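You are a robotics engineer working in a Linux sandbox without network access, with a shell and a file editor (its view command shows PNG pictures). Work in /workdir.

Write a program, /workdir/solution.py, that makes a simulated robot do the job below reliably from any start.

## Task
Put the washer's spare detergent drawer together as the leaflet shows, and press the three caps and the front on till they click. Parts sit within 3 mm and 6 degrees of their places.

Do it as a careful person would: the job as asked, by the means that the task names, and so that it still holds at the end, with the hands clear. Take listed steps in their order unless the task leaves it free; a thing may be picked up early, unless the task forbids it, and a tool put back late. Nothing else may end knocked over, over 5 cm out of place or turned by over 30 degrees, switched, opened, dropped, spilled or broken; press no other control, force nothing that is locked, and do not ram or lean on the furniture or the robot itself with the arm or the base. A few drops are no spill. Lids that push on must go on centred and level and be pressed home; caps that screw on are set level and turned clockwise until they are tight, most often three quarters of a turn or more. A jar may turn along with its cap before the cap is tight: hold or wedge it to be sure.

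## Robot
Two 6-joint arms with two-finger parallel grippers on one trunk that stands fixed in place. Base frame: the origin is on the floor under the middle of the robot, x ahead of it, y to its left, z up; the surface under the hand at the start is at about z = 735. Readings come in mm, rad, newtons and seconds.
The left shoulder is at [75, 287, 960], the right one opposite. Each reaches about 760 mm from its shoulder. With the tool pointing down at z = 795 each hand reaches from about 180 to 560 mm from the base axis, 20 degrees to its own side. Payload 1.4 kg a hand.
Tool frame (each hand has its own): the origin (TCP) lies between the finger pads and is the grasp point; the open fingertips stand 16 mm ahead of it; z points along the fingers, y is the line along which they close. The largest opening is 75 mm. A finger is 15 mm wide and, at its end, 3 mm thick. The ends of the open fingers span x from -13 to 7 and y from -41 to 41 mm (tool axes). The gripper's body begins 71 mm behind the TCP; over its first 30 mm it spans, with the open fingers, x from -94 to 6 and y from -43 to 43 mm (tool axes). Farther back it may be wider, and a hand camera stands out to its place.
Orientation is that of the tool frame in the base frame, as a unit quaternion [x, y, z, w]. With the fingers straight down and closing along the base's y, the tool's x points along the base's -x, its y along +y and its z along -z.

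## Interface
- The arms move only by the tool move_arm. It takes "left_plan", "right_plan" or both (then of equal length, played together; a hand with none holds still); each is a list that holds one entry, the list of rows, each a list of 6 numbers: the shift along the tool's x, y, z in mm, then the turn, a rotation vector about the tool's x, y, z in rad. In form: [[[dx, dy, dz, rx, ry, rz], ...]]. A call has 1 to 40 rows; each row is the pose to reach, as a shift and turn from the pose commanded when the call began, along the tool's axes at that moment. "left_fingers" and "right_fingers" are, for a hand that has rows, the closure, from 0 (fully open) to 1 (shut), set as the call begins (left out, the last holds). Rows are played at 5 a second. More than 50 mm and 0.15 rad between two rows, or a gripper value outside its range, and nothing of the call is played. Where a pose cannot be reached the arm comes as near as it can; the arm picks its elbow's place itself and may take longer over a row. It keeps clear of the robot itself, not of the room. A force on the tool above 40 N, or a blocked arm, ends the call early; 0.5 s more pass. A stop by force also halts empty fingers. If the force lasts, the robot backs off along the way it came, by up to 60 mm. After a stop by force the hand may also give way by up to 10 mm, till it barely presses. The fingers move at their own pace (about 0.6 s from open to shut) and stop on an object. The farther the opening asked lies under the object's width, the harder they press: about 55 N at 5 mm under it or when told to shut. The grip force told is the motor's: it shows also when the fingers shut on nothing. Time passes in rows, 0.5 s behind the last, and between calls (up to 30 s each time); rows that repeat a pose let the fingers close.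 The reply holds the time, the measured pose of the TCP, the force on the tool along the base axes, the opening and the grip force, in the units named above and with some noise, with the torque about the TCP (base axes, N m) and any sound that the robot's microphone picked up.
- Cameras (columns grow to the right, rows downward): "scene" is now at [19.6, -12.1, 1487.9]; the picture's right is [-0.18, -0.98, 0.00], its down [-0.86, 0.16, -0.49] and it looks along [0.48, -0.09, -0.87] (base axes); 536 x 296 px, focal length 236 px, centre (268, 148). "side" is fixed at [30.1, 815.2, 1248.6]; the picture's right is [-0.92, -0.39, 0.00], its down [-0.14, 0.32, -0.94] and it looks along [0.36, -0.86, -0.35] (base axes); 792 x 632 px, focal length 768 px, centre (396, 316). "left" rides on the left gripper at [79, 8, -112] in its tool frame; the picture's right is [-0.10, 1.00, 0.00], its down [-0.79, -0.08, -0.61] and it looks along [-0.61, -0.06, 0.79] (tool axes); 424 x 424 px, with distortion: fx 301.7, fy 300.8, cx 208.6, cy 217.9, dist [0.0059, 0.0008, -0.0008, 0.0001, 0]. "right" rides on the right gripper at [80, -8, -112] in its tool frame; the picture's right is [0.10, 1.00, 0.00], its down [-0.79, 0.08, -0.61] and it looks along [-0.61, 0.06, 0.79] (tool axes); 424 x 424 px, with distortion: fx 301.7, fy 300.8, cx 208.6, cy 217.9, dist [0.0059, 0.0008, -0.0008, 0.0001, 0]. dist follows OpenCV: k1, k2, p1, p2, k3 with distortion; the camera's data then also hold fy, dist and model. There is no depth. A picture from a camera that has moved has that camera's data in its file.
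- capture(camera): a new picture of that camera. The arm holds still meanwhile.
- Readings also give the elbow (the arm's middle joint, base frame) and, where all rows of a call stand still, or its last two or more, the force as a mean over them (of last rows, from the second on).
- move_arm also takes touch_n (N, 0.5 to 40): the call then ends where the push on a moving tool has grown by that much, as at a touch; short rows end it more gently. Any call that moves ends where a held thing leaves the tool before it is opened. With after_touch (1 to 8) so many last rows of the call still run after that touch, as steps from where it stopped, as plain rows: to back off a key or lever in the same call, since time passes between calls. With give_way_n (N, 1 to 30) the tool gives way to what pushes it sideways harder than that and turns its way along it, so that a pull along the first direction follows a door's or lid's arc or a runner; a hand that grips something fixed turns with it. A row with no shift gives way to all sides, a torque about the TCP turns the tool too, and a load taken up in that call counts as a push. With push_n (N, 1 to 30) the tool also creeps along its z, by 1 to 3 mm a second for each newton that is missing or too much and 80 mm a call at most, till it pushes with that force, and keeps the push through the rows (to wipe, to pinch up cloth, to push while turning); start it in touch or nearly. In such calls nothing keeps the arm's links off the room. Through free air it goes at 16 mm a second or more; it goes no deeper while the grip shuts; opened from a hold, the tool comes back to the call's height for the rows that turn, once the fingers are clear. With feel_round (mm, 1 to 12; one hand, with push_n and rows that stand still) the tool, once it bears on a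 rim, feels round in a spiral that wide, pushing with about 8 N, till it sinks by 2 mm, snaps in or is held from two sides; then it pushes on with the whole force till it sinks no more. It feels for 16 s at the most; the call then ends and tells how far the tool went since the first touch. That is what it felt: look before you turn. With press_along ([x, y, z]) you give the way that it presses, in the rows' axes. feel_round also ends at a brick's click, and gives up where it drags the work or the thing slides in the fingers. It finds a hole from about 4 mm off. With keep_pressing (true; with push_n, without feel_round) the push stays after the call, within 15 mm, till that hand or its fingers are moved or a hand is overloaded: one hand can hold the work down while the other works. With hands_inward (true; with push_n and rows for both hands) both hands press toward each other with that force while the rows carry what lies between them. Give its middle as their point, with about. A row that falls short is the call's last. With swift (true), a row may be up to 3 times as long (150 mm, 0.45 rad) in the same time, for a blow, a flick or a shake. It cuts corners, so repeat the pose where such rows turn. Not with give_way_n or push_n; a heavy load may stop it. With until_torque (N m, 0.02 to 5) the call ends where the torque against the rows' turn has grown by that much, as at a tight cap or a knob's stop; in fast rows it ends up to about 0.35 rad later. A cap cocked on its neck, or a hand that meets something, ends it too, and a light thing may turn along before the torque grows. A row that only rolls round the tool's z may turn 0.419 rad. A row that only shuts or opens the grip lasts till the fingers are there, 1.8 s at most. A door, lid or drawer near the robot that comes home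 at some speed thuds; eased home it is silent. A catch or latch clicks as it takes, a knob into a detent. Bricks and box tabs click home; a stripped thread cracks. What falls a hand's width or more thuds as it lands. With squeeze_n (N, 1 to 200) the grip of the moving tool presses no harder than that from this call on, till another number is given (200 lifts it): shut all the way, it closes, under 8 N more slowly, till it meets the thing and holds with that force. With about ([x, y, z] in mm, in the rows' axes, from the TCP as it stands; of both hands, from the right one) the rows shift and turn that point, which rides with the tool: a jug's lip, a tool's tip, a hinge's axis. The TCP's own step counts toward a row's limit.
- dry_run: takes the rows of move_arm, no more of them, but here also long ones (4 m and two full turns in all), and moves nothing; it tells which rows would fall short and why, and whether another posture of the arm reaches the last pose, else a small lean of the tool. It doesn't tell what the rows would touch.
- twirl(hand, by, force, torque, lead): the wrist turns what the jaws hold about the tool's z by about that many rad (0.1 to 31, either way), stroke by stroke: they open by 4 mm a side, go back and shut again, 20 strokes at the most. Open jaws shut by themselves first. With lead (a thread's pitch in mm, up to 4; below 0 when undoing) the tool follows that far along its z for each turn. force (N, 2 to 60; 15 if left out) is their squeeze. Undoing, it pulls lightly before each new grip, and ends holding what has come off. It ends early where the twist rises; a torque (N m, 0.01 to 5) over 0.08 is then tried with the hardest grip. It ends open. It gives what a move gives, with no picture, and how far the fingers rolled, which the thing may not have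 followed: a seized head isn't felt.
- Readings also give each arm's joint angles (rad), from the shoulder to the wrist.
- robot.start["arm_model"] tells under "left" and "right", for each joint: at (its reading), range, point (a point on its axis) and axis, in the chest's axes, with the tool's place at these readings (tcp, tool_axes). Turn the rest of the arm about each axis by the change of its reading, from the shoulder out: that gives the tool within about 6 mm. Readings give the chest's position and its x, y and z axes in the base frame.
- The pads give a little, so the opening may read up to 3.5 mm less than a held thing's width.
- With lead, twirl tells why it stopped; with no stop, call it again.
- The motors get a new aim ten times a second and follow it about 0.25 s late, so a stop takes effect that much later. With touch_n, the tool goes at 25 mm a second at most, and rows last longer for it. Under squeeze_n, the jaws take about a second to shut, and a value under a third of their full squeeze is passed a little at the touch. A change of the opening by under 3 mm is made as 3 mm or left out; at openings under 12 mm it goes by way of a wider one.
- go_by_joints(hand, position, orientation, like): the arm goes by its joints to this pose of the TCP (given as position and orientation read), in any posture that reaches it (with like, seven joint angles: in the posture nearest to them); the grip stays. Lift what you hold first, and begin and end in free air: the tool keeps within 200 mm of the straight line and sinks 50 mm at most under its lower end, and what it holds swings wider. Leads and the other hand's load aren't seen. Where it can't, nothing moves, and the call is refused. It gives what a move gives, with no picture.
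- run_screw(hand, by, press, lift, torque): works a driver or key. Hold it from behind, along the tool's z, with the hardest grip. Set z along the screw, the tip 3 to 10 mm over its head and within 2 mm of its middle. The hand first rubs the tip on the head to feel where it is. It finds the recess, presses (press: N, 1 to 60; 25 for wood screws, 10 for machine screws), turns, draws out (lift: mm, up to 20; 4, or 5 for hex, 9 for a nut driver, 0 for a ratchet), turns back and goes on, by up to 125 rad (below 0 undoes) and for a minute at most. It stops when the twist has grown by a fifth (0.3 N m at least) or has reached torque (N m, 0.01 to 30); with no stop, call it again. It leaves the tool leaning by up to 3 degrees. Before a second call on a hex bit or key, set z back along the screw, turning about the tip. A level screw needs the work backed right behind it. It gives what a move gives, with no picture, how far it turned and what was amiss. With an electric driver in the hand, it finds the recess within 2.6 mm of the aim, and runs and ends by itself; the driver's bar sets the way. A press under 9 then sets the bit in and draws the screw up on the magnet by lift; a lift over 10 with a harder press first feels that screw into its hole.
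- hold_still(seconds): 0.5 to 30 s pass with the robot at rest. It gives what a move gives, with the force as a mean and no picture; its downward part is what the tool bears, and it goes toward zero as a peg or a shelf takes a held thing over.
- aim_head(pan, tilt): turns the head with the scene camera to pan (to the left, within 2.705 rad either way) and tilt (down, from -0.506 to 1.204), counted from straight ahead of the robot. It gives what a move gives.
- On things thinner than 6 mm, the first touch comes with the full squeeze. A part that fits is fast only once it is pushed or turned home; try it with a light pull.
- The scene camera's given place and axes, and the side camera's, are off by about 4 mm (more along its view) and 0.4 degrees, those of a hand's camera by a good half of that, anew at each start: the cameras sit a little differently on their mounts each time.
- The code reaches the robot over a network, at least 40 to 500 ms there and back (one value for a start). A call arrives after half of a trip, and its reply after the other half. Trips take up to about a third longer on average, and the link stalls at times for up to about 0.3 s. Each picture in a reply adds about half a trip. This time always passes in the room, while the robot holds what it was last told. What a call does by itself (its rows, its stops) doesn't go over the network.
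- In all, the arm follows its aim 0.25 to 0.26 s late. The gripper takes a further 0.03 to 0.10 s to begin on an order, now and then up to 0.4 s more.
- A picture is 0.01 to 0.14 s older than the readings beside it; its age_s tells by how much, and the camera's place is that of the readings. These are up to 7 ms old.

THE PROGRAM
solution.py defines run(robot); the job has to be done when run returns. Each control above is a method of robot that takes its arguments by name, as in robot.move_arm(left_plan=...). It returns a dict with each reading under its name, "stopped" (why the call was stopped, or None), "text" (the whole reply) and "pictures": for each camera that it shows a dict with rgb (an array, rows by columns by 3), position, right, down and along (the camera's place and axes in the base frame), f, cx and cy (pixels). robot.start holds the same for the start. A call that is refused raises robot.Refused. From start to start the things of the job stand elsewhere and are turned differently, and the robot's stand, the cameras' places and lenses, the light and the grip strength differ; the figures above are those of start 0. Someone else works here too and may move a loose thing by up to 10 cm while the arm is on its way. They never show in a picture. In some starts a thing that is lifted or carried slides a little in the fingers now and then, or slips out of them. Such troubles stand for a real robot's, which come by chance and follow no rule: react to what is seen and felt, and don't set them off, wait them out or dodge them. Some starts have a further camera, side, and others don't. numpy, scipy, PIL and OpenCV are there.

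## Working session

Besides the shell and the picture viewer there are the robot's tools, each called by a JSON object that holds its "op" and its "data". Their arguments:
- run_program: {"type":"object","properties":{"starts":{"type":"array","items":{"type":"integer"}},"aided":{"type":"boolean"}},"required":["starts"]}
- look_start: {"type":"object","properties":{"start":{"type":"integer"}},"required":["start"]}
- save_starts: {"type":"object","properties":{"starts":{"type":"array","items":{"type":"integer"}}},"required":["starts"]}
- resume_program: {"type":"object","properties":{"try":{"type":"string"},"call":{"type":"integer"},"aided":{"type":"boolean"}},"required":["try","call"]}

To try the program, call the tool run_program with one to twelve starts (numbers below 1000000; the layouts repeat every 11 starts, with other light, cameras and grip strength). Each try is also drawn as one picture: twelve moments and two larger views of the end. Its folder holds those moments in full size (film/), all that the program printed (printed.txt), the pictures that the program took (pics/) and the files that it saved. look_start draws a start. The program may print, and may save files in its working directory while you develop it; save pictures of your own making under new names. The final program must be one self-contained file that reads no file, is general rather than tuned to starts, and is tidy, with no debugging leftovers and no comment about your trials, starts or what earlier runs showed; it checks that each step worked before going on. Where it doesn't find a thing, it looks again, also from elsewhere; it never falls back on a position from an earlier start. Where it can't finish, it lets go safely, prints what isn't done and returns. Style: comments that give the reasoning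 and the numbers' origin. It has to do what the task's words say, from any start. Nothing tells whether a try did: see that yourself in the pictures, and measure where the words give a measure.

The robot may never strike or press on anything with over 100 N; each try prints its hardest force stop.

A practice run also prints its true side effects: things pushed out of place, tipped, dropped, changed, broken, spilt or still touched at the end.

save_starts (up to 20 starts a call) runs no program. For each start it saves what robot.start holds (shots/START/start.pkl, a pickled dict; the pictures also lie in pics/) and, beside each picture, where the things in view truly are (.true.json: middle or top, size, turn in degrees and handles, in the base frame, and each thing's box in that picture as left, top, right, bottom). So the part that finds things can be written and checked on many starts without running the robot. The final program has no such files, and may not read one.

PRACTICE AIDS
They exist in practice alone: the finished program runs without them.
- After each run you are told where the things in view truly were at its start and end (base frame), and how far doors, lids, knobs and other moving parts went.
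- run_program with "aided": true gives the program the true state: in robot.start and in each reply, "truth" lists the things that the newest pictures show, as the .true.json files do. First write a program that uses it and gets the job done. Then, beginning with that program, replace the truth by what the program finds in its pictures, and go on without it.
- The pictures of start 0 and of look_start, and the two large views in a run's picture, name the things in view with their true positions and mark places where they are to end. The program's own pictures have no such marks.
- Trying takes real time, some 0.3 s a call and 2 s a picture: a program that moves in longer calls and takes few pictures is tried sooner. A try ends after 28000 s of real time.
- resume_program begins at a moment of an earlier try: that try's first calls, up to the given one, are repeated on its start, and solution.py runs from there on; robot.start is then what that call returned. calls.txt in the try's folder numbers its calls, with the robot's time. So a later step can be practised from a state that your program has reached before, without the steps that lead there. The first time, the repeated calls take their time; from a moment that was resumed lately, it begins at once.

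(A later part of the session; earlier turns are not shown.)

{"op": "run_program", "data": {"starts": [4,8], "aided": true}}

```text
start 4: the program ran to its end; ended at 250 s after 485 calls; force stops 0; side effects: dd front is still touched; picture: runs/010_start4/film.png
truly, at the start (base frame, mm): detergent drawer shell middle [456.0, -11.0, 762.0], turned -91.0 degrees; divider middle [415.0, -295.0, 772.0], turned -91.0 degrees; divider middle [414.0, -355.0, 772.0], turned -91.0 degrees; green insert middle [381.0, 210.0, 767.0], turned -14.0 degrees; yellow insert middle [454.0, 390.0, 763.0], turned -106.0 degrees; blue insert middle [600.0, -93.0, 767.0], turned 73.0 degrees; green siphon cap middle [486.0, -369.0, 755.0], turned 89.0 degrees; yellow siphon cap middle [505.0, -297.0, 765.0], turned -91.0 degrees; blue siphon cap middle [523.0, 283.0, 765.0], turned -91.0 degrees; drawer front middle [452.0, -221.0, 770.0], turned -91.0 degrees; small orange t-shirt middle [501.0, 568.0, 766.0], its own corners (two of the hem, then the upper outer ends) [[469.0, 557.0, 744.0], [495.0, 550.0, 736.0], [559.0, 482.0, 736.0], [474.0, 668.0, 737.0]], the middle of its top edge [545.0, 585.0, 737.0], 21% lying open; small folded t-shirt middle [308.0, 827.0, 766.0], turned -89.0 degrees; small folded t-shirt middle [307.0, 830.0, 745.0], turned -91.0 degrees
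truly, at the end (base frame, mm): detergent drawer shell middle [456.0, -11.0, 762.0], turned -91.0 degrees; divider middle [415.0, -295.0, 772.0], turned -91.0 degrees; divider middle [414.0, -355.0, 772.0], turned -91.0 degrees; green insert middle [381.0, 210.0, 767.0], turned -14.0 degrees; yellow insert middle [454.0, 390.0, 763.0], turned -106.0 degrees; blue insert middle [600.0, -93.0, 767.0], turned 73.0 degrees; green siphon cap middle [484.0, -369.0, 755.0], turned 160.0 degrees; yellow siphon cap middle [505.0, -297.0, 765.0], turned -91.0 degrees; blue siphon cap middle [523.0, 283.0, 765.0], turned -91.0 degrees; drawer front middle [452.0, -216.0, 771.0], turned -91.0 degrees; washer drawer parts board middle [486.0, -21.0, 745.0], turned -91.0 degrees; card box leaflet middle [459.0, -370.0, 548.0], turned -90.0 degrees; detergent drawer leaflet middle [776.0, -26.0, 868.0], turned -90.0 degrees; small folded t-shirt middle [308.0, 827.0, 766.0], turned -89.0 degrees; small folded t-shirt middle [307.0, 830.0, 745.0], turned -91.0 degrees
Traceback (most recent call last):
  File "solution.py", line 1672, in run
    try: real_run(Recorder(robot))
         ~~~~~~~~^^^^^^^^^^^^^^^^^
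  File "solution.py", line 1711, in real_run
    job.set_down(job.convey(f, lambda: plan(sc, f, spare_places(sc, f, [f.rests[2]]))))
                 ~~~~~~~~~~^^^^^^^^^^^^^^^^^^^^^^^^^^^^^^^^^^^^^^^^^^^^^^^^^^^^^^^^^^^
  File "solution.py", line 1528, in convey
    hop = self.pick(part, aim)
  File "solution.py", line 1500, in pick
    raise Trouble(f'the {part.name} isn\'t between the fingers')
<run_path>.Trouble: the front isn't between the fingers
Traceback (most recent call last):
  File "solution.py", line 1672, in run
    try: real_run(Recorder(robot))
         ~~~~~~~~^^^^^^^^^^^^^^^^^
  File "solution.py", line 1711, in real_run
    job.set_down(job.convey(f, lambda: plan(sc, f, spare_places(sc, f, [f.rests[2]]))))
                 ~~~~~~~~~~^^^^^^^^^^^^^^^^^^^^^^^^^^^^^^^^^^^^^^^^^^^^^^^^^^^^^^^^^^^
  File "solution.py", line 1528, in convey
    hop = self.pick(part, aim)
  File "solution.py", line 1500, in pick
    raise Trouble(f'the {part.name} isn\'t between the fingers')
<run_path>.Trouble: the front isn't between the fingers

start 8: the program ran to its end; ended at 407 s after 534 calls; force stops 0; side effects: none; picture: runs/010_start8/film.png
truly, at the start (base frame, mm): detergent drawer shell middle [588.0, 43.0, 762.0], turned 74.0 degrees; divider middle [487.0, -229.0, 772.0], turned -92.0 degrees; divider middle [485.0, -289.0, 772.0], turned -92.0 degrees; green insert middle [370.0, 200.0, 758.0], turned -175.0 degrees; yellow insert middle [324.0, 374.0, 758.0], turned -162.0 degrees; blue insert middle [521.0, 442.0, 764.0], turned -82.0 degrees; green siphon cap middle [573.0, -359.0, 745.0], turned -168.0 degrees; yellow siphon cap middle [577.0, -231.0, 765.0], turned -92.0 degrees; blue siphon cap middle [596.0, 293.0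, 755.0], turned 90.0 degrees; drawer front middle [524.0, -155.0, 770.0], turned -92.0 degrees; washer drawer parts board middle [560.0, 44.0, 745.0], turned -92.0 degrees
truly, at the end (base frame, mm): detergent drawer shell middle [588.0, 43.0, 762.0], turned 74.0 degrees; divider middle [487.0, -229.0, 772.0], turned -92.0 degrees; divider middle [485.0, -289.0, 772.0], turned -92.0 degrees; green insert middle [370.0, 200.0, 758.0], turned -175.0 degrees; yellow insert middle [324.0, 374.0, 758.0], turned -162.0 degrees; blue insert middle [521.0, 442.0, 764.0], turned -82.0 degrees; green siphon cap middle [573.0, -359.0, 745.0], turned -168.0 degrees; yellow siphon cap middle [577.0, -231.0, 765.0], turned -92.0 degrees; blue siphon cap middle [593.0, 293.0, 755.0], turned 160.0 degrees; drawer front middle [304.0, -38.0, 807.0], turned 150.0 degrees; washer drawer parts board middle [560.0, 44.0, 745.0], turned -92.0 degrees
```

```bash
cd /workdir; ls; ls src dev runs; wc -l src/*
```

```text
dev
m.png
m0.png
m1.png
m_scene.png
m_side.png
pics
runs
shots
solution.py
src
start0
tl.py
y.png
z.png
dev:
build.py
cal4.pkl
camposes.pkl
camposes.py
colG.pkl
colfit.py
colstat.pkl
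colstat.py
data.py
e1.py
fit0.py
fit_0.pkl
fit_1.pkl
fit_10.pkl
fit_12.pkl
fit_15.pkl
fit_2.pkl
fit_3.pkl
fit_5.pkl
fit_6.pkl
fit_7.pkl
fit_8.pkl
fit_9.pkl
front.pkl
header.py
ins.pkl
kin0.py
kin1.py
lag.py
lib.py
lib2.py
m_cap.py
m_div.py
m_finger.py
m_front.py
m_ins.py
m_shell.py
m_shell2.py
mont.py
mv.py
o0.txt
o1.txt
parts0.py
rec.py
shellC.pkl
shellfit.pkl
t.py
t2.py
t3.py
t_col.py
t_hand.py
t_head.py
t_map.py
t_plan.py
x1.py
x2.py
x3.py
x4.py
x5.py

runs:
002_start4
003_start4
004_start4
005_start4
006_start13
006_start4
006_start7
007_start4
008_start0
008_start1
008_start10
008_start12
008_start15
008_start2
008_start3
008_start5
008_start6
008_start7
008_start8
008_start9
009_start4
009_start6
010_start4
010_start8

src:
10_geom.py
20_shape.py
25_parts.py
30_view.py
40_belief.py
50_arm.py
60_things.py
70_plan.py
80_job.py
  100 src/10_geom.py
   73 src/20_shape.py
   45 src/25_parts.py
  196 src/30_view.py
   88 src/40_belief.py
  260 src/50_arm.py
  343 src/60_things.py
  195 src/70_plan.py
  325 src/80_job.py
 1625 total
```

```bash
cd /workdir; cat src/10_geom.py src/20_shape.py src/25_parts.py
```

```text
import itertools
from collections import namedtuple
from functools import cached_property, lru_cache

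import cv2
import numpy as np
from numpy.lib.stride_tricks import sliding_window_view
from scipy.linalg import block_diag
from scipy.spatial import ConvexHull
from scipy.spatial.transform import Rotation

cv2.setNumThreads(1)

# ---------------------------------------------------------------- geometry
# Poses are 4 x 4 matrices in mm; all helpers take stacks of them as well.

DEG = np.pi / 180
X, Y, Z = EYE = np.eye(3)
DOWN = np.diag([-1., 1., -1.])      # tool axes with the fingers straight down
norm = np.linalg.norm


def turn(v):
    """Rotation matrices of rotation vectors (Rodrigues' formula)."""
    v = np.asarray(v, float)
    a = norm(v, axis=-1)[..., None, None] / np.pi
    k = np.zeros(v.shape + (3,))
    k[..., (2, 0, 1), (1, 2, 0)] = v
    k[..., (1, 2, 0), (2, 0, 1)] = -v
    return EYE + np.sinc(a) * k + 0.5 * np.sinc(a / 2) ** 2 * k @ k


def rx(angle):
    return turn(np.multiply.outer(angle, EYE[0]))


def ry(angle):
    return turn(np.multiply.outer(angle, EYE[1]))


def rz(angle):
    return turn(np.multiply.outer(angle, EYE[2]))


def frame(axes=EYE, place=(0, 0, 0)):
    pose = np.zeros(np.broadcast_shapes(np.shape(axes)[:-2], np.shape(place)[:-1]) + (4, 4))
    pose[..., :3, :3], pose[..., :3, 3], pose[..., 3, 3] = axes, place, 1
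    return pose


def shift(x=0., y=0., z=0.):
    return frame(place=(x, y, z))


def inverse(pose):
    axes = np.swapaxes(pose[..., :3, :3], -1, -2)
    return frame(axes, -(axes @ pose[..., :3, 3:])[..., 0])


def carry(pose, points):
    """Points (n x 3) given in `pose`, expressed in its parent."""
    return points @ np.swapaxes(pose[..., :3, :3], -1, -2) + pose[..., None, :3, 3]


def to_pose(step):
    """Pose of a six-vector: shift, then rotation vector."""
    step = np.asarray(step, float)
    return frame(turn(step[..., 3:]), step[..., :3])


def to_step(pose):
    spin = Rotation.from_matrix(pose[..., :3, :3].reshape(-1, 3, 3)).as_rotvec()
    return np.concatenate([pose[..., :3, 3], spin.reshape(pose.shape[:-2] + (3,))], -1)


def adjoint(pose):
    """Maps a small step in `pose` to the same motion as a step in its parent."""
    out = np.kron(np.eye(2), pose[:3, :3])
    out[:3, 3:] = np.cross(pose[:3, 3], pose[:3, :3].T).T
    return out


def between(a, b, share):
    """Poses on the straight way from a to b."""
    return a @ to_pose(np.multiply.outer(share, to_step(inverse(a) @ b)))


def unit(v):
    return v / np.maximum(norm(v, axis=-1, keepdims=True), 1e-9)


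def align(a, b):
    """The smallest rotation that turns direction a into direction b."""
    axis = np.cross(a, b)
    return turn(unit(axis) * np.arctan2(norm(axis), np.dot(a, b)))


def grid(*axes):
    """All combinations of the given values, one array for each axis."""
    return [a.ravel() for a in np.meshgrid(*axes, indexing='ij')]


# ------------------------------------------------------------------ shapes

COLOURS = TABLE, WOOD, WHITE, GREY, GREEN, YELLOW, BLUE = range(7)


def box(x0, x1, y0, y1, z0, z1):
    return np.transpose(grid((x0, x1), (y0, y1), (z0, z1))).astype(float)


def drum(radius, z0, z1):
    """An upright cylinder as a prism of 24 sides, true to 0.4 % of its radius."""
    angle, z = grid(np.arange(24) * 15 * DEG, (z0, z1))
    return np.c_[1.004 * radius * np.c_[np.cos(angle), np.sin(angle)], z]


def chamfered(x0, x1, y0, y1, z0, z1, c):
    """A box with its edges cut off at 45 degrees, to stand for a rounded one."""
    return np.vstack([box(*np.add((x0, x1, y0, y1, z0, z1), np.kron(c * (1 - axis), (1, -1))))
                      for axis in EYE])


class Shape:
    """A union of convex solids, given as (corners, colour), with points on its edges."""

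    def __init__(self, solids, spacing=3., creases=True):
        planes, marks = [], []
        for corners, _ in solids:
            hull = ConvexHull(corners)
            planes.append(np.unique(hull.equations.round(6), axis=0))
            for face, k in itertools.product(range(len(hull.simplices)), range(3)):
                other = hull.neighbors[face, k]
                n1, n2 = hull.equations[[face, other], :3]
                a, b = corners[np.delete(hull.simplices[face], k)]
                if other > face and n1 @ n2 < 0.9999 and norm(b - a) > 1:
                    count = max(1, round(norm(b - a) / spacing))
                    marks += [(a + (i + 0.5) / count * (b - a), (b - a) / count, n1, n2)
                              for i in range(count)]
        self.colours = np.array([colour for _, colour in solids])
        self.planes = np.vstack(planes).astype(np.float32)
        self.first = np.cumsum([0] + [len(p) for p in planes[:-1]])
        corners = np.vstack([c for c, _ in solids])
        self.corners = corners[ConvexHull(corners).vertices]
        self.middle = (corners.max(0) + corners.min(0)) / 2
        self.half = np.ptp(corners, axis=0) / 2
        # An edge shows only where both of its faces lie open to the air.
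        point, step, n1, n2 = np.swapaxes(marks, 0, 1)
        cosine = (n1 * n2).sum(1, keepdims=True)
        bare = ~(self.holds(point + 0.1 * (n1 + unit(cosine * n1 - n2)))
                 | self.holds(point + 0.1 * (n2 + unit(cosine * n2 - n1))))
        self.point, self.step, self.n1, self.n2 = point[bare], step[bare], n1[bare], n2[bare]
        self.sharp = (cosine[bare, 0] < 0.5) & creases

    def holds(self, points):
        depth = points @ self.planes[:, :3].T + self.planes[:, 3]
        return (np.maximum.reduceat(depth, self.first, axis=1) < 0).any(1)

    def hit(self, eye, rays):
        """Where each ray (of length 1) first enters a solid, and that solid's colour."""
        slope = rays.astype(np.float32) @ self.planes[:, :3].T + np.float32(1e-12)
        way = -(self.planes @ np.append(eye, 1).astype(np.float32)) / slope
        enter = np.maximum.reduceat(np.where(slope < 0, way, -np.inf), self.first, axis=1)
        leave = np.minimum.reduceat(np.where(slope > 0, way, np.inf), self.first, axis=1)
        enter[(leave < enter + 0.2) | (leave < 0)] = np.inf
        return enter.min(1), self.colours[enter.argmin(1)]

    def outline(self, eye):
        """Numbers of the edge points in sight; a round side shows only at its rim."""
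        rays = self.point - eye
        a, b = (rays * self.n1).sum(1) < 0, (rays * self.n2).sum(1) < 0
        seen = np.nonzero(np.where(self.sharp, a | b, a != b))[0]
        return seen[self.hit(eye, unit(rays[seen]))[0] > norm(rays[seen], axis=1) - 1]


# The parts' sizes were measured by fitting these solids to hand-camera pictures.
# Each has its origin in the middle of its underside.

POCKETS = {GREEN: -81., YELLOW: -6., BLUE: 69.}     # x in the shell, told by the floor labels
SLOTS = -54.2, 30.
FLOOR = 3.


def shell_solids():
    walls = [(-120, 120, -62.5, 62.5, 0, FLOOR), (-119, 108, -1, 2, 1, 35)]
    walls += [(-120, 120, y, y + 3, 0, 35) for y in (-62.5, 59.5)]
    walls += [(x, x + 3, -62.5, 62.5, 0, 35) for x in (-120, 117)]
    walls += [(x, x + 3, 1, 61, 1, 35) for x in (-45, 30, 105)]
    walls += [(x + side * 2.4, x + side * 4.4, y, y + 4.6, 1, 31.6)
              for x in SLOTS for side in (-1, 1) for y in (-60.5, -4.6)]
    labels = [(box(x - 30, x + 30, 8.75, 52.75, 1, 3.35), colour) for colour, x in POCKETS.items()]
    return [(box(*wall), WHITE) for wall in walls] + labels


def insert_solids(colour):
    solids = [box(-35.2, 35.2, -28, 28, 0, 3), drum(10, 1, 5.5), drum(4.5, 1, 38.8)]
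    solids += [box(-35.2, 35.2, side * 25.2, side * 28, 0, 45.7) for side in (-1, 1)]
    solids += [box(side * 32.4, side * 35.2, -28, 28, 0, 45.7) for side in (-1, 1)]
    return [(solid, colour) for solid in solids]


def cap_solids(colour):
    return [(drum(8.75, 0, 39), colour), (drum(11.8, 38.5, 41.8), colour)]


def front_solids():
    body = [(-1.6, 13.3, -71.7, 71.7, 0, 52.7), (-13.3, 13.3, -71.7, 71.7, 34, 52.7),
            (-13.3, -6.5, -52, 52, 21.5, 35)]
    body += [(-13.3, 13.3, side * 63.9, side * 71.7, 0, 52.7) for side in (-1, 1)]
    return [(box(*part), WHITE) for part in body] + [
        (box(-4.1, 5.5, -60.3, 60.3, 52, 53), GREY), (chamfered(9, 20.7, -45, 45, 29.2, 38.8, 2), GREY)]


DIVIDER = [(box(-1.35, 1.35, -28.4, 28.4, 0, 31.7), GREY), (box(-1.35, 1.35, -14.7, 14.7, 1, 55.9), GREY)]
STAND = [(box(*part), WOOD) for side in (-1, 1) for part in (
    (side * 2.4, side * 7, -34.1, 34.1, 0, 11.5), (-7, 7, side * 29.3, side * 34.1, 0, 11.5))]
BOARD = [(box(-380, 380, -117.5, 117.5, 0, 9), WOOD)]
PEG = [(drum(4.5, 0, 12), WOOD)]
```

```bash
cd /workdir; cat src/30_view.py src/40_belief.py
```

```text
# ---------------------------------------------------------------- pictures

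# For each colour: mean, spread and correlations of log(red/green), log(blue/green) and
# log(green), sampled from the cameras' pictures under varied light.
PALETTE = np.array([
    [-.04, -.17, 5.24, .026, .031, .15, -.3, -.1, .6], [.13, -.28, 5.30, .05, .065, .17, -.8, -.8, .6],
    [.06, -.10, 5.29, .033, .048, .20, -.7, -.5, .6], [.11, -.15, 4.75, .045, .05, .22, -.7, -.5, .4],
    [-.48, -.51, 4.80, .18, .12, .35, .8, .3, .3], [.22, -1.11, 5.0, .075, .31, .33, -.66, -.84, .36],
    [-.34, .32, 4.65, .13, .105, .33, -.86, .5, -.7]]).reshape(-1, 3, 3)
ALIKE = np.eye(len(COLOURS), dtype=np.float32)
ALIKE[WHITE, GREY] = 0.5    # white in shadow looks grey
BEARINGS = 10               # edge directions that the search tells apart
SCATTER = np.outer(np.arange(400), (0.754878, 0.569840)) % 1    # spread evenly over a square


def camera_pose(picture):
    axes = np.transpose([picture['right'], picture['down'], picture['along']])
    return frame(Rotation.from_matrix(axes).as_matrix(), picture['position'])


def blur(image, sigma):
    return cv2.GaussianBlur(image, (0, 0), sigma)


class View:
    """One picture with its lens. `free` marks the pixels that the robot doesn't cover.

    Poses are in the camera's frame; `others` are (shape, pose) of things that may hide one.
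    """

    def __init__(self, picture, camera=None):
        self.camera = camera
        self.focal = np.array([picture['f'], picture.get('fy', picture['f'])])
        self.centre = np.array([picture['cx'], picture['cy']]) - 0.5
        self.lens = picture.get('dist', np.zeros(5))
        self.image = blur(picture['rgb'].astype(np.float32), 0.5)
        self.size = np.array(self.image.shape[1::-1])
        self.free = np.ones(self.image.shape[:2], np.uint8)

    def project(self, points):
        """Pixels of points (OpenCV's lens model)."""
        k1, k2, p1, p2 = self.lens[:4]
        flat = np.clip(points[..., :2] / np.maximum(points[..., 2:], 1), -3, 3)
        r2 = (flat * flat).sum(-1, keepdims=True)
        flat = flat * (1 + k1 * r2 + k2 * r2 * r2 + 2 * flat @ [[p2], [p1]]) + r2 * [p2, p1]
        return flat * self.focal + self.centre

    def ray(self, pixels):
        rays = np.insert((pixels - self.centre) / self.focal, 2, 1, axis=-1)
        rays[..., :2] += (pixels - self.project(rays)) / self.focal
        return unit(rays)

    def read(self, image, pixels):
        u, v = np.moveaxis(np.clip(pixels, 0, self.size - 1).round().astype(int), -1, 0)
        return image[..., v, u]

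    def shows(self, pixels):
        return ((pixels > 3) & (pixels < self.size - 4)).all(-1) & (self.read(self.free, pixels) > 0)

    def silhouette(self, corners, pose):
        mask = np.zeros_like(self.free)
        outline = cv2.convexHull(self.project(carry(pose, corners)).round().astype(np.int32))
        return cv2.fillConvexPoly(mask, outline, 1)

    @cached_property
    def colours(self):
        """For each colour, the chance that a pixel has it (Student's t, 5 degrees of freedom)."""
        logs = np.log(self.image + 20) @ np.float32([[1, 0, 0], [-1, -1, 1], [0, 1, 0]])
        chances = []
        for mean, spread, (a, b, c) in PALETTE:
            root = np.linalg.cholesky(np.outer(spread, spread) * [[1, a, b], [a, 1, c], [b, c, 1]])
            far = (logs - np.float32(mean)) @ np.float32(np.linalg.inv(root).T)
            chances.append((1 + (far * far).sum(-1) / 5) ** -4 / np.float32(root.diagonal().prod()))
        # The added 1 stands for all colours that aren't in the palette.
        return np.array(chances) / (sum(chances) + 1) * self.free

    @cached_property
    def contours(self):
        """For each direction, how much of an edge (0 to 1) runs by a pixel."""
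        du, dv = (cv2.Sobel(self.image, -1, *order, scale=1 / 8) for order in ((1, 0), (0, 1)))
        uu, uv, vv = (du * du).sum(-1), (du * dv).sum(-1), (dv * dv).sum(-1)
        maps = []
        for angle in np.arange(BEARINGS) * np.pi / BEARINGS:
            c, s = float(np.cos(angle)), float(np.sin(angle))
            across = np.abs(c * c * uu + 2 * c * s * uv + s * s * vv)
            clean = np.sqrt(across) - 1.5 * np.sqrt(np.abs(uu + vv - across))
            maps.append(blur(np.clip(clean / 12, 0, 1) * self.free, 0.8))
        return np.array(maps)

    def unhidden(self, points, others):
        clear = np.ones(len(points), bool)
        for other, where in others:
            way = other.hit(inverse(where)[:3, 3], unit(points) @ where[:3, :3])[0]
            clear &= way > norm(points, axis=1) - 3
        return clear

    def edges(self, shape, pose, others=()):
        """Points, lengths, pixels and picture normals of the shape's edges in sight."""
        seen = shape.outline(inverse(pose)[:3, 3])
        points = carry(pose, shape.point[seen])
        pixels = self.project(points)
        along = self.project(points + unit(shape.step[seen]) @ pose[:3, :3].T) - pixels
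        # An edge that points at the camera has no direction in the picture.
        keep = self.shows(pixels) & (norm(along, axis=1) * points[:, 2] > 0.3 * self.focal[0])
        keep[keep] = self.unhidden(points[keep], others)
        normals = unit(along[keep])[:, ::-1] * (-1, 1)
        return shape.point[seen[keep]], norm(shape.step[seen[keep]], axis=1), pixels[keep], normals

    def faces(self, shape, pose, others=()):
        """Pixels spread over the shape's faces in sight, their colours, and whether enough of
        it shows for a fit: a fifth, or 5000 pixels."""
        outline = self.project(carry(pose, shape.corners))
        framed = np.clip(outline, 0, self.size)
        pixels = framed.min(0) + SCATTER * np.ptp(framed, axis=0)
        rays = self.ray(pixels)
        way, colours = shape.hit(inverse(pose)[:3, 3], rays @ pose[:3, :3])
        keep = np.isfinite(way) & self.shows(pixels)
        keep[keep] = self.unhidden(rays[keep] * way[keep, None], others)
        area = keep.mean() * np.ptp(framed, axis=0).prod()
        return pixels[keep], colours[keep], area > min(5000, 0.2 * np.isfinite(way).mean() * np.ptp(outline, axis=0).prod())

    def agreement(self, shape, pose, others=(), colours=None):
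        """How well (0 to 1) the picture has the shape's colours where the shape would be."""
        pixels, wanted, _ = self.faces(shape, pose, others)
        chances = self.read(self.colours if colours is None else colours, pixels)
        return (chances.T * ALIKE[wanted]).sum() / max(len(pixels), 1)

    def slide(self, shape, poses, reach, others=(), colours=None):
        """Slides each pose over the picture, by up to `reach` pixels, to where its colours
        and edges suit best. Gives (score, pose), the best first."""
        stride = 1 + reach // 20
        reach -= reach % stride
        colours = np.tensordot(ALIKE, self.colours if colours is None else colours, 1)
        maps = np.pad(np.concatenate([colours, self.contours]), ((0, 0), (reach, reach), (reach, reach)))
        windows = sliding_window_view(maps, (2 * reach + 1,) * 2, (1, 2))[..., ::stride, ::stride]
        found = []
        for pose in poses:
            _, _, rims, normals = self.edges(shape, pose, others)
            pixels, wanted, _ = self.faces(shape, pose, others)
            if min(len(rims), len(pixels)) < 6:
                continue
            bearings = np.round(np.arctan2(*normals.T[::-1]) / np.pi * BEARINGS).astype(int) % BEARINGS
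            score = sum(windows[(layers, *spots.round().astype(int).T[::-1])].mean(0)
                        for layers, spots in ((wanted, pixels), (len(COLOURS) + bearings, rims)))
            move = np.array(np.unravel_index(score.argmax(), score.shape))[::-1] * stride - reach
            # Turned about the camera, a shape keeps its looks.
            swing = align(self.ray(pixels.mean(0)), self.ray(pixels.mean(0) + move))
            found.append((score.max(), frame(swing) @ pose))
        return sorted(found, key=lambda entry: -entry[0])

    def match(self, pixels, normals, reach):
        """The nearest strong edge across each point: its offset in pixels and a weight."""
        steps = np.arange(-reach - 1.5, reach + 1.6, 0.5)
        lines = pixels[:, None] + steps[:, None] * normals[:, None]
        profile = 0
        for aside in (-1, 0, 1):
            where = (lines + aside * normals[:, None, ::-1] * (1, -1)).astype(np.float32)
            profile += cv2.remap(self.image, where, None, cv2.INTER_CUBIC,
                                 borderMode=cv2.BORDER_REPLICATE) / 3
        slope = norm(profile[:, 2:] - profile[:, :-2], axis=2)
        before, here, after = slope[:, :-2], slope[:, 1:-1], slope[:, 2:]
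        # Grain gives slopes of up to 4 levels a pixel; 20 is a plain edge.
        strength = np.where((here > before) & (here >= after) & (here > 4), np.minimum(here / 20, 1), 0)
        offset = steps[2:-2] + 0.25 * (before - after) / np.minimum(before - 2 * here + after, -1e-6)
        best = (strength * np.exp(-0.5 * (steps[2:-2] / (0.6 * reach)) ** 2)).argmax(1)
        rows = np.arange(len(best))
        return np.where(strength[rows, best] > 0, offset[rows, best], 0), strength[rows, best]

    def fit(self, shape, pose, guess, spread, others=(), reaches=(4, 3, 2, 2)):
        """Pulls a shape's edges onto the picture's, held by `guess` with covariance `spread`.

        Gives the pose, the share of edges that match and the edges' information matrix.
        """
        hold = np.linalg.inv(spread)
        for reach in reaches:
            points, lengths, pixels, normals = self.edges(shape, pose, others)
            if len(points) < 6:
                return guess, 0., np.zeros((6, 6))
            offset, strength = self.match(pixels, normals, reach)
            target = pixels + offset[:, None] * normals
            for _ in range(3):
                seen = carry(pose, points)
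                miss = ((self.project(seen) - target) * normals).sum(1)
                pull = np.c_[normals, -(normals * seen[:, :2]).sum(1) / seen[:, 2]]
                pull = pull * self.focal[0] / seen[:, 2:] @ pose[:3, :3]
                slope = np.c_[pull, np.cross(points, pull)]
                # Neighbours err alike: 6 pixels of edge count as one reading good to 0.6.
                weight = (strength * np.minimum(lengths * self.focal[0] / seen[:, 2] / 6, 1)
                          / 0.6 ** 2 / (1 + (miss / (0.3 * reach)) ** 2))
                information = slope.T @ (slope * weight[:, None])
                pose = pose @ to_pose(-np.linalg.solve(
                    information + hold, slope.T @ (weight * miss) + hold @ to_step(inverse(guess) @ pose)))
        share = (strength * np.exp(-0.5 * (miss / 0.7) ** 2)) @ lengths / lengths.sum()
        return pose, share, information


# ------------------------------------------------------------------ belief

def spreads(shifts, degrees):
    """Standard deviations of a pose, from mm and degrees."""
    return np.r_[np.ones(3) * shifts, np.ones(3) * degrees * DEG]


class Belief:
    """One Kalman filter over the errors of the arms and cameras and the poses of the things.

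    The readings are off by up to 2 cm and 7 degrees and the fits leave under 1 mm, so
    everything is aimed by what the cameras see; the filter carries that from look to look.
    """

    def __init__(self):
        self.covariance = np.zeros((0, 0))
        self.members = []

    def enrol(self, member, spread):
        first = len(self.covariance)
        self.covariance = block_diag(self.covariance, np.diag(spread ** 2))
        self.members.append(member)
        return np.arange(first, first + len(spread))

    def loosen(self, entries, covariance, afresh=False):
        if afresh:
            self.covariance[entries] = self.covariance[:, entries] = 0
        self.covariance[np.ix_(entries, entries)] += covariance

    def learn(self, slope, spread, step, information):
        """Takes in a fit that moved a pose by `step` from its forecast (covariance `spread`)."""
        gain = self.covariance @ slope.T @ np.linalg.inv(spread)
        left = np.linalg.inv(information + np.linalg.inv(spread))
        self.covariance -= gain @ (spread - left) @ gain.T
        self.covariance = (self.covariance + self.covariance.T) / 2
        for member in self.members:
            member.correct(gain[member.entries] @ step)


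class Node:
    """A pose that rides on a parent: an arm, another node, or None for the room."""

    def __init__(self, belief, parent=None, local=frame(), spread=np.zeros(6)):
        self.belief, self.parent, self.local = belief, parent, local
        self.entries = belief.enrol(self, spread)

    @property
    def pose(self):
        return self.parent.pose @ self.local if self.parent else self.local

    def slope(self):
        """How a small step of this pose depends on the filter's entries."""
        own = np.eye(len(self.belief.covariance))[self.entries]
        return own + adjoint(inverse(self.local)) @ self.parent.slope() if self.parent else own

    def correct(self, step):
        self.local = self.local @ to_pose(step)

    def seen_from(self, other):
        """This pose in another's frame, and its slope."""
        if other is None:
            return self.pose, self.slope()
        pose = inverse(other.pose) @ self.pose
        return pose, self.slope() - adjoint(inverse(pose)) @ other.slope()

    def attach(self, parent, symmetry=frame()):
        """Goes over to another parent, or to other axes of a symmetric thing, without moving."""
        pose, slope = self.seen_from(parent)
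        change = np.eye(slope.shape[1])
        change[self.entries] = adjoint(inverse(symmetry)) @ slope
        self.belief.covariance = change @ self.belief.covariance @ change.T
        self.parent, self.local = parent, pose @ symmetry

    def noise(self, spread, local=None):
        """Covariance of this pose for spreads given along the parent's axes. What rides on an
        arm pivots about the TCP, anything else about its own origin."""
        local = self.local if local is None else local
        change = adjoint(inverse(local if isinstance(self.parent, Arm) else frame(local[:3, :3])))
        return change @ np.diag(spread ** 2) @ change.T

    def loosen(self, spread):
        self.belief.loosen(self.entries, self.noise(spread))

    def put(self, parent, local, spread):
        self.parent, self.local = parent, local
        self.belief.loosen(self.entries, self.noise(spread), afresh=True)
```

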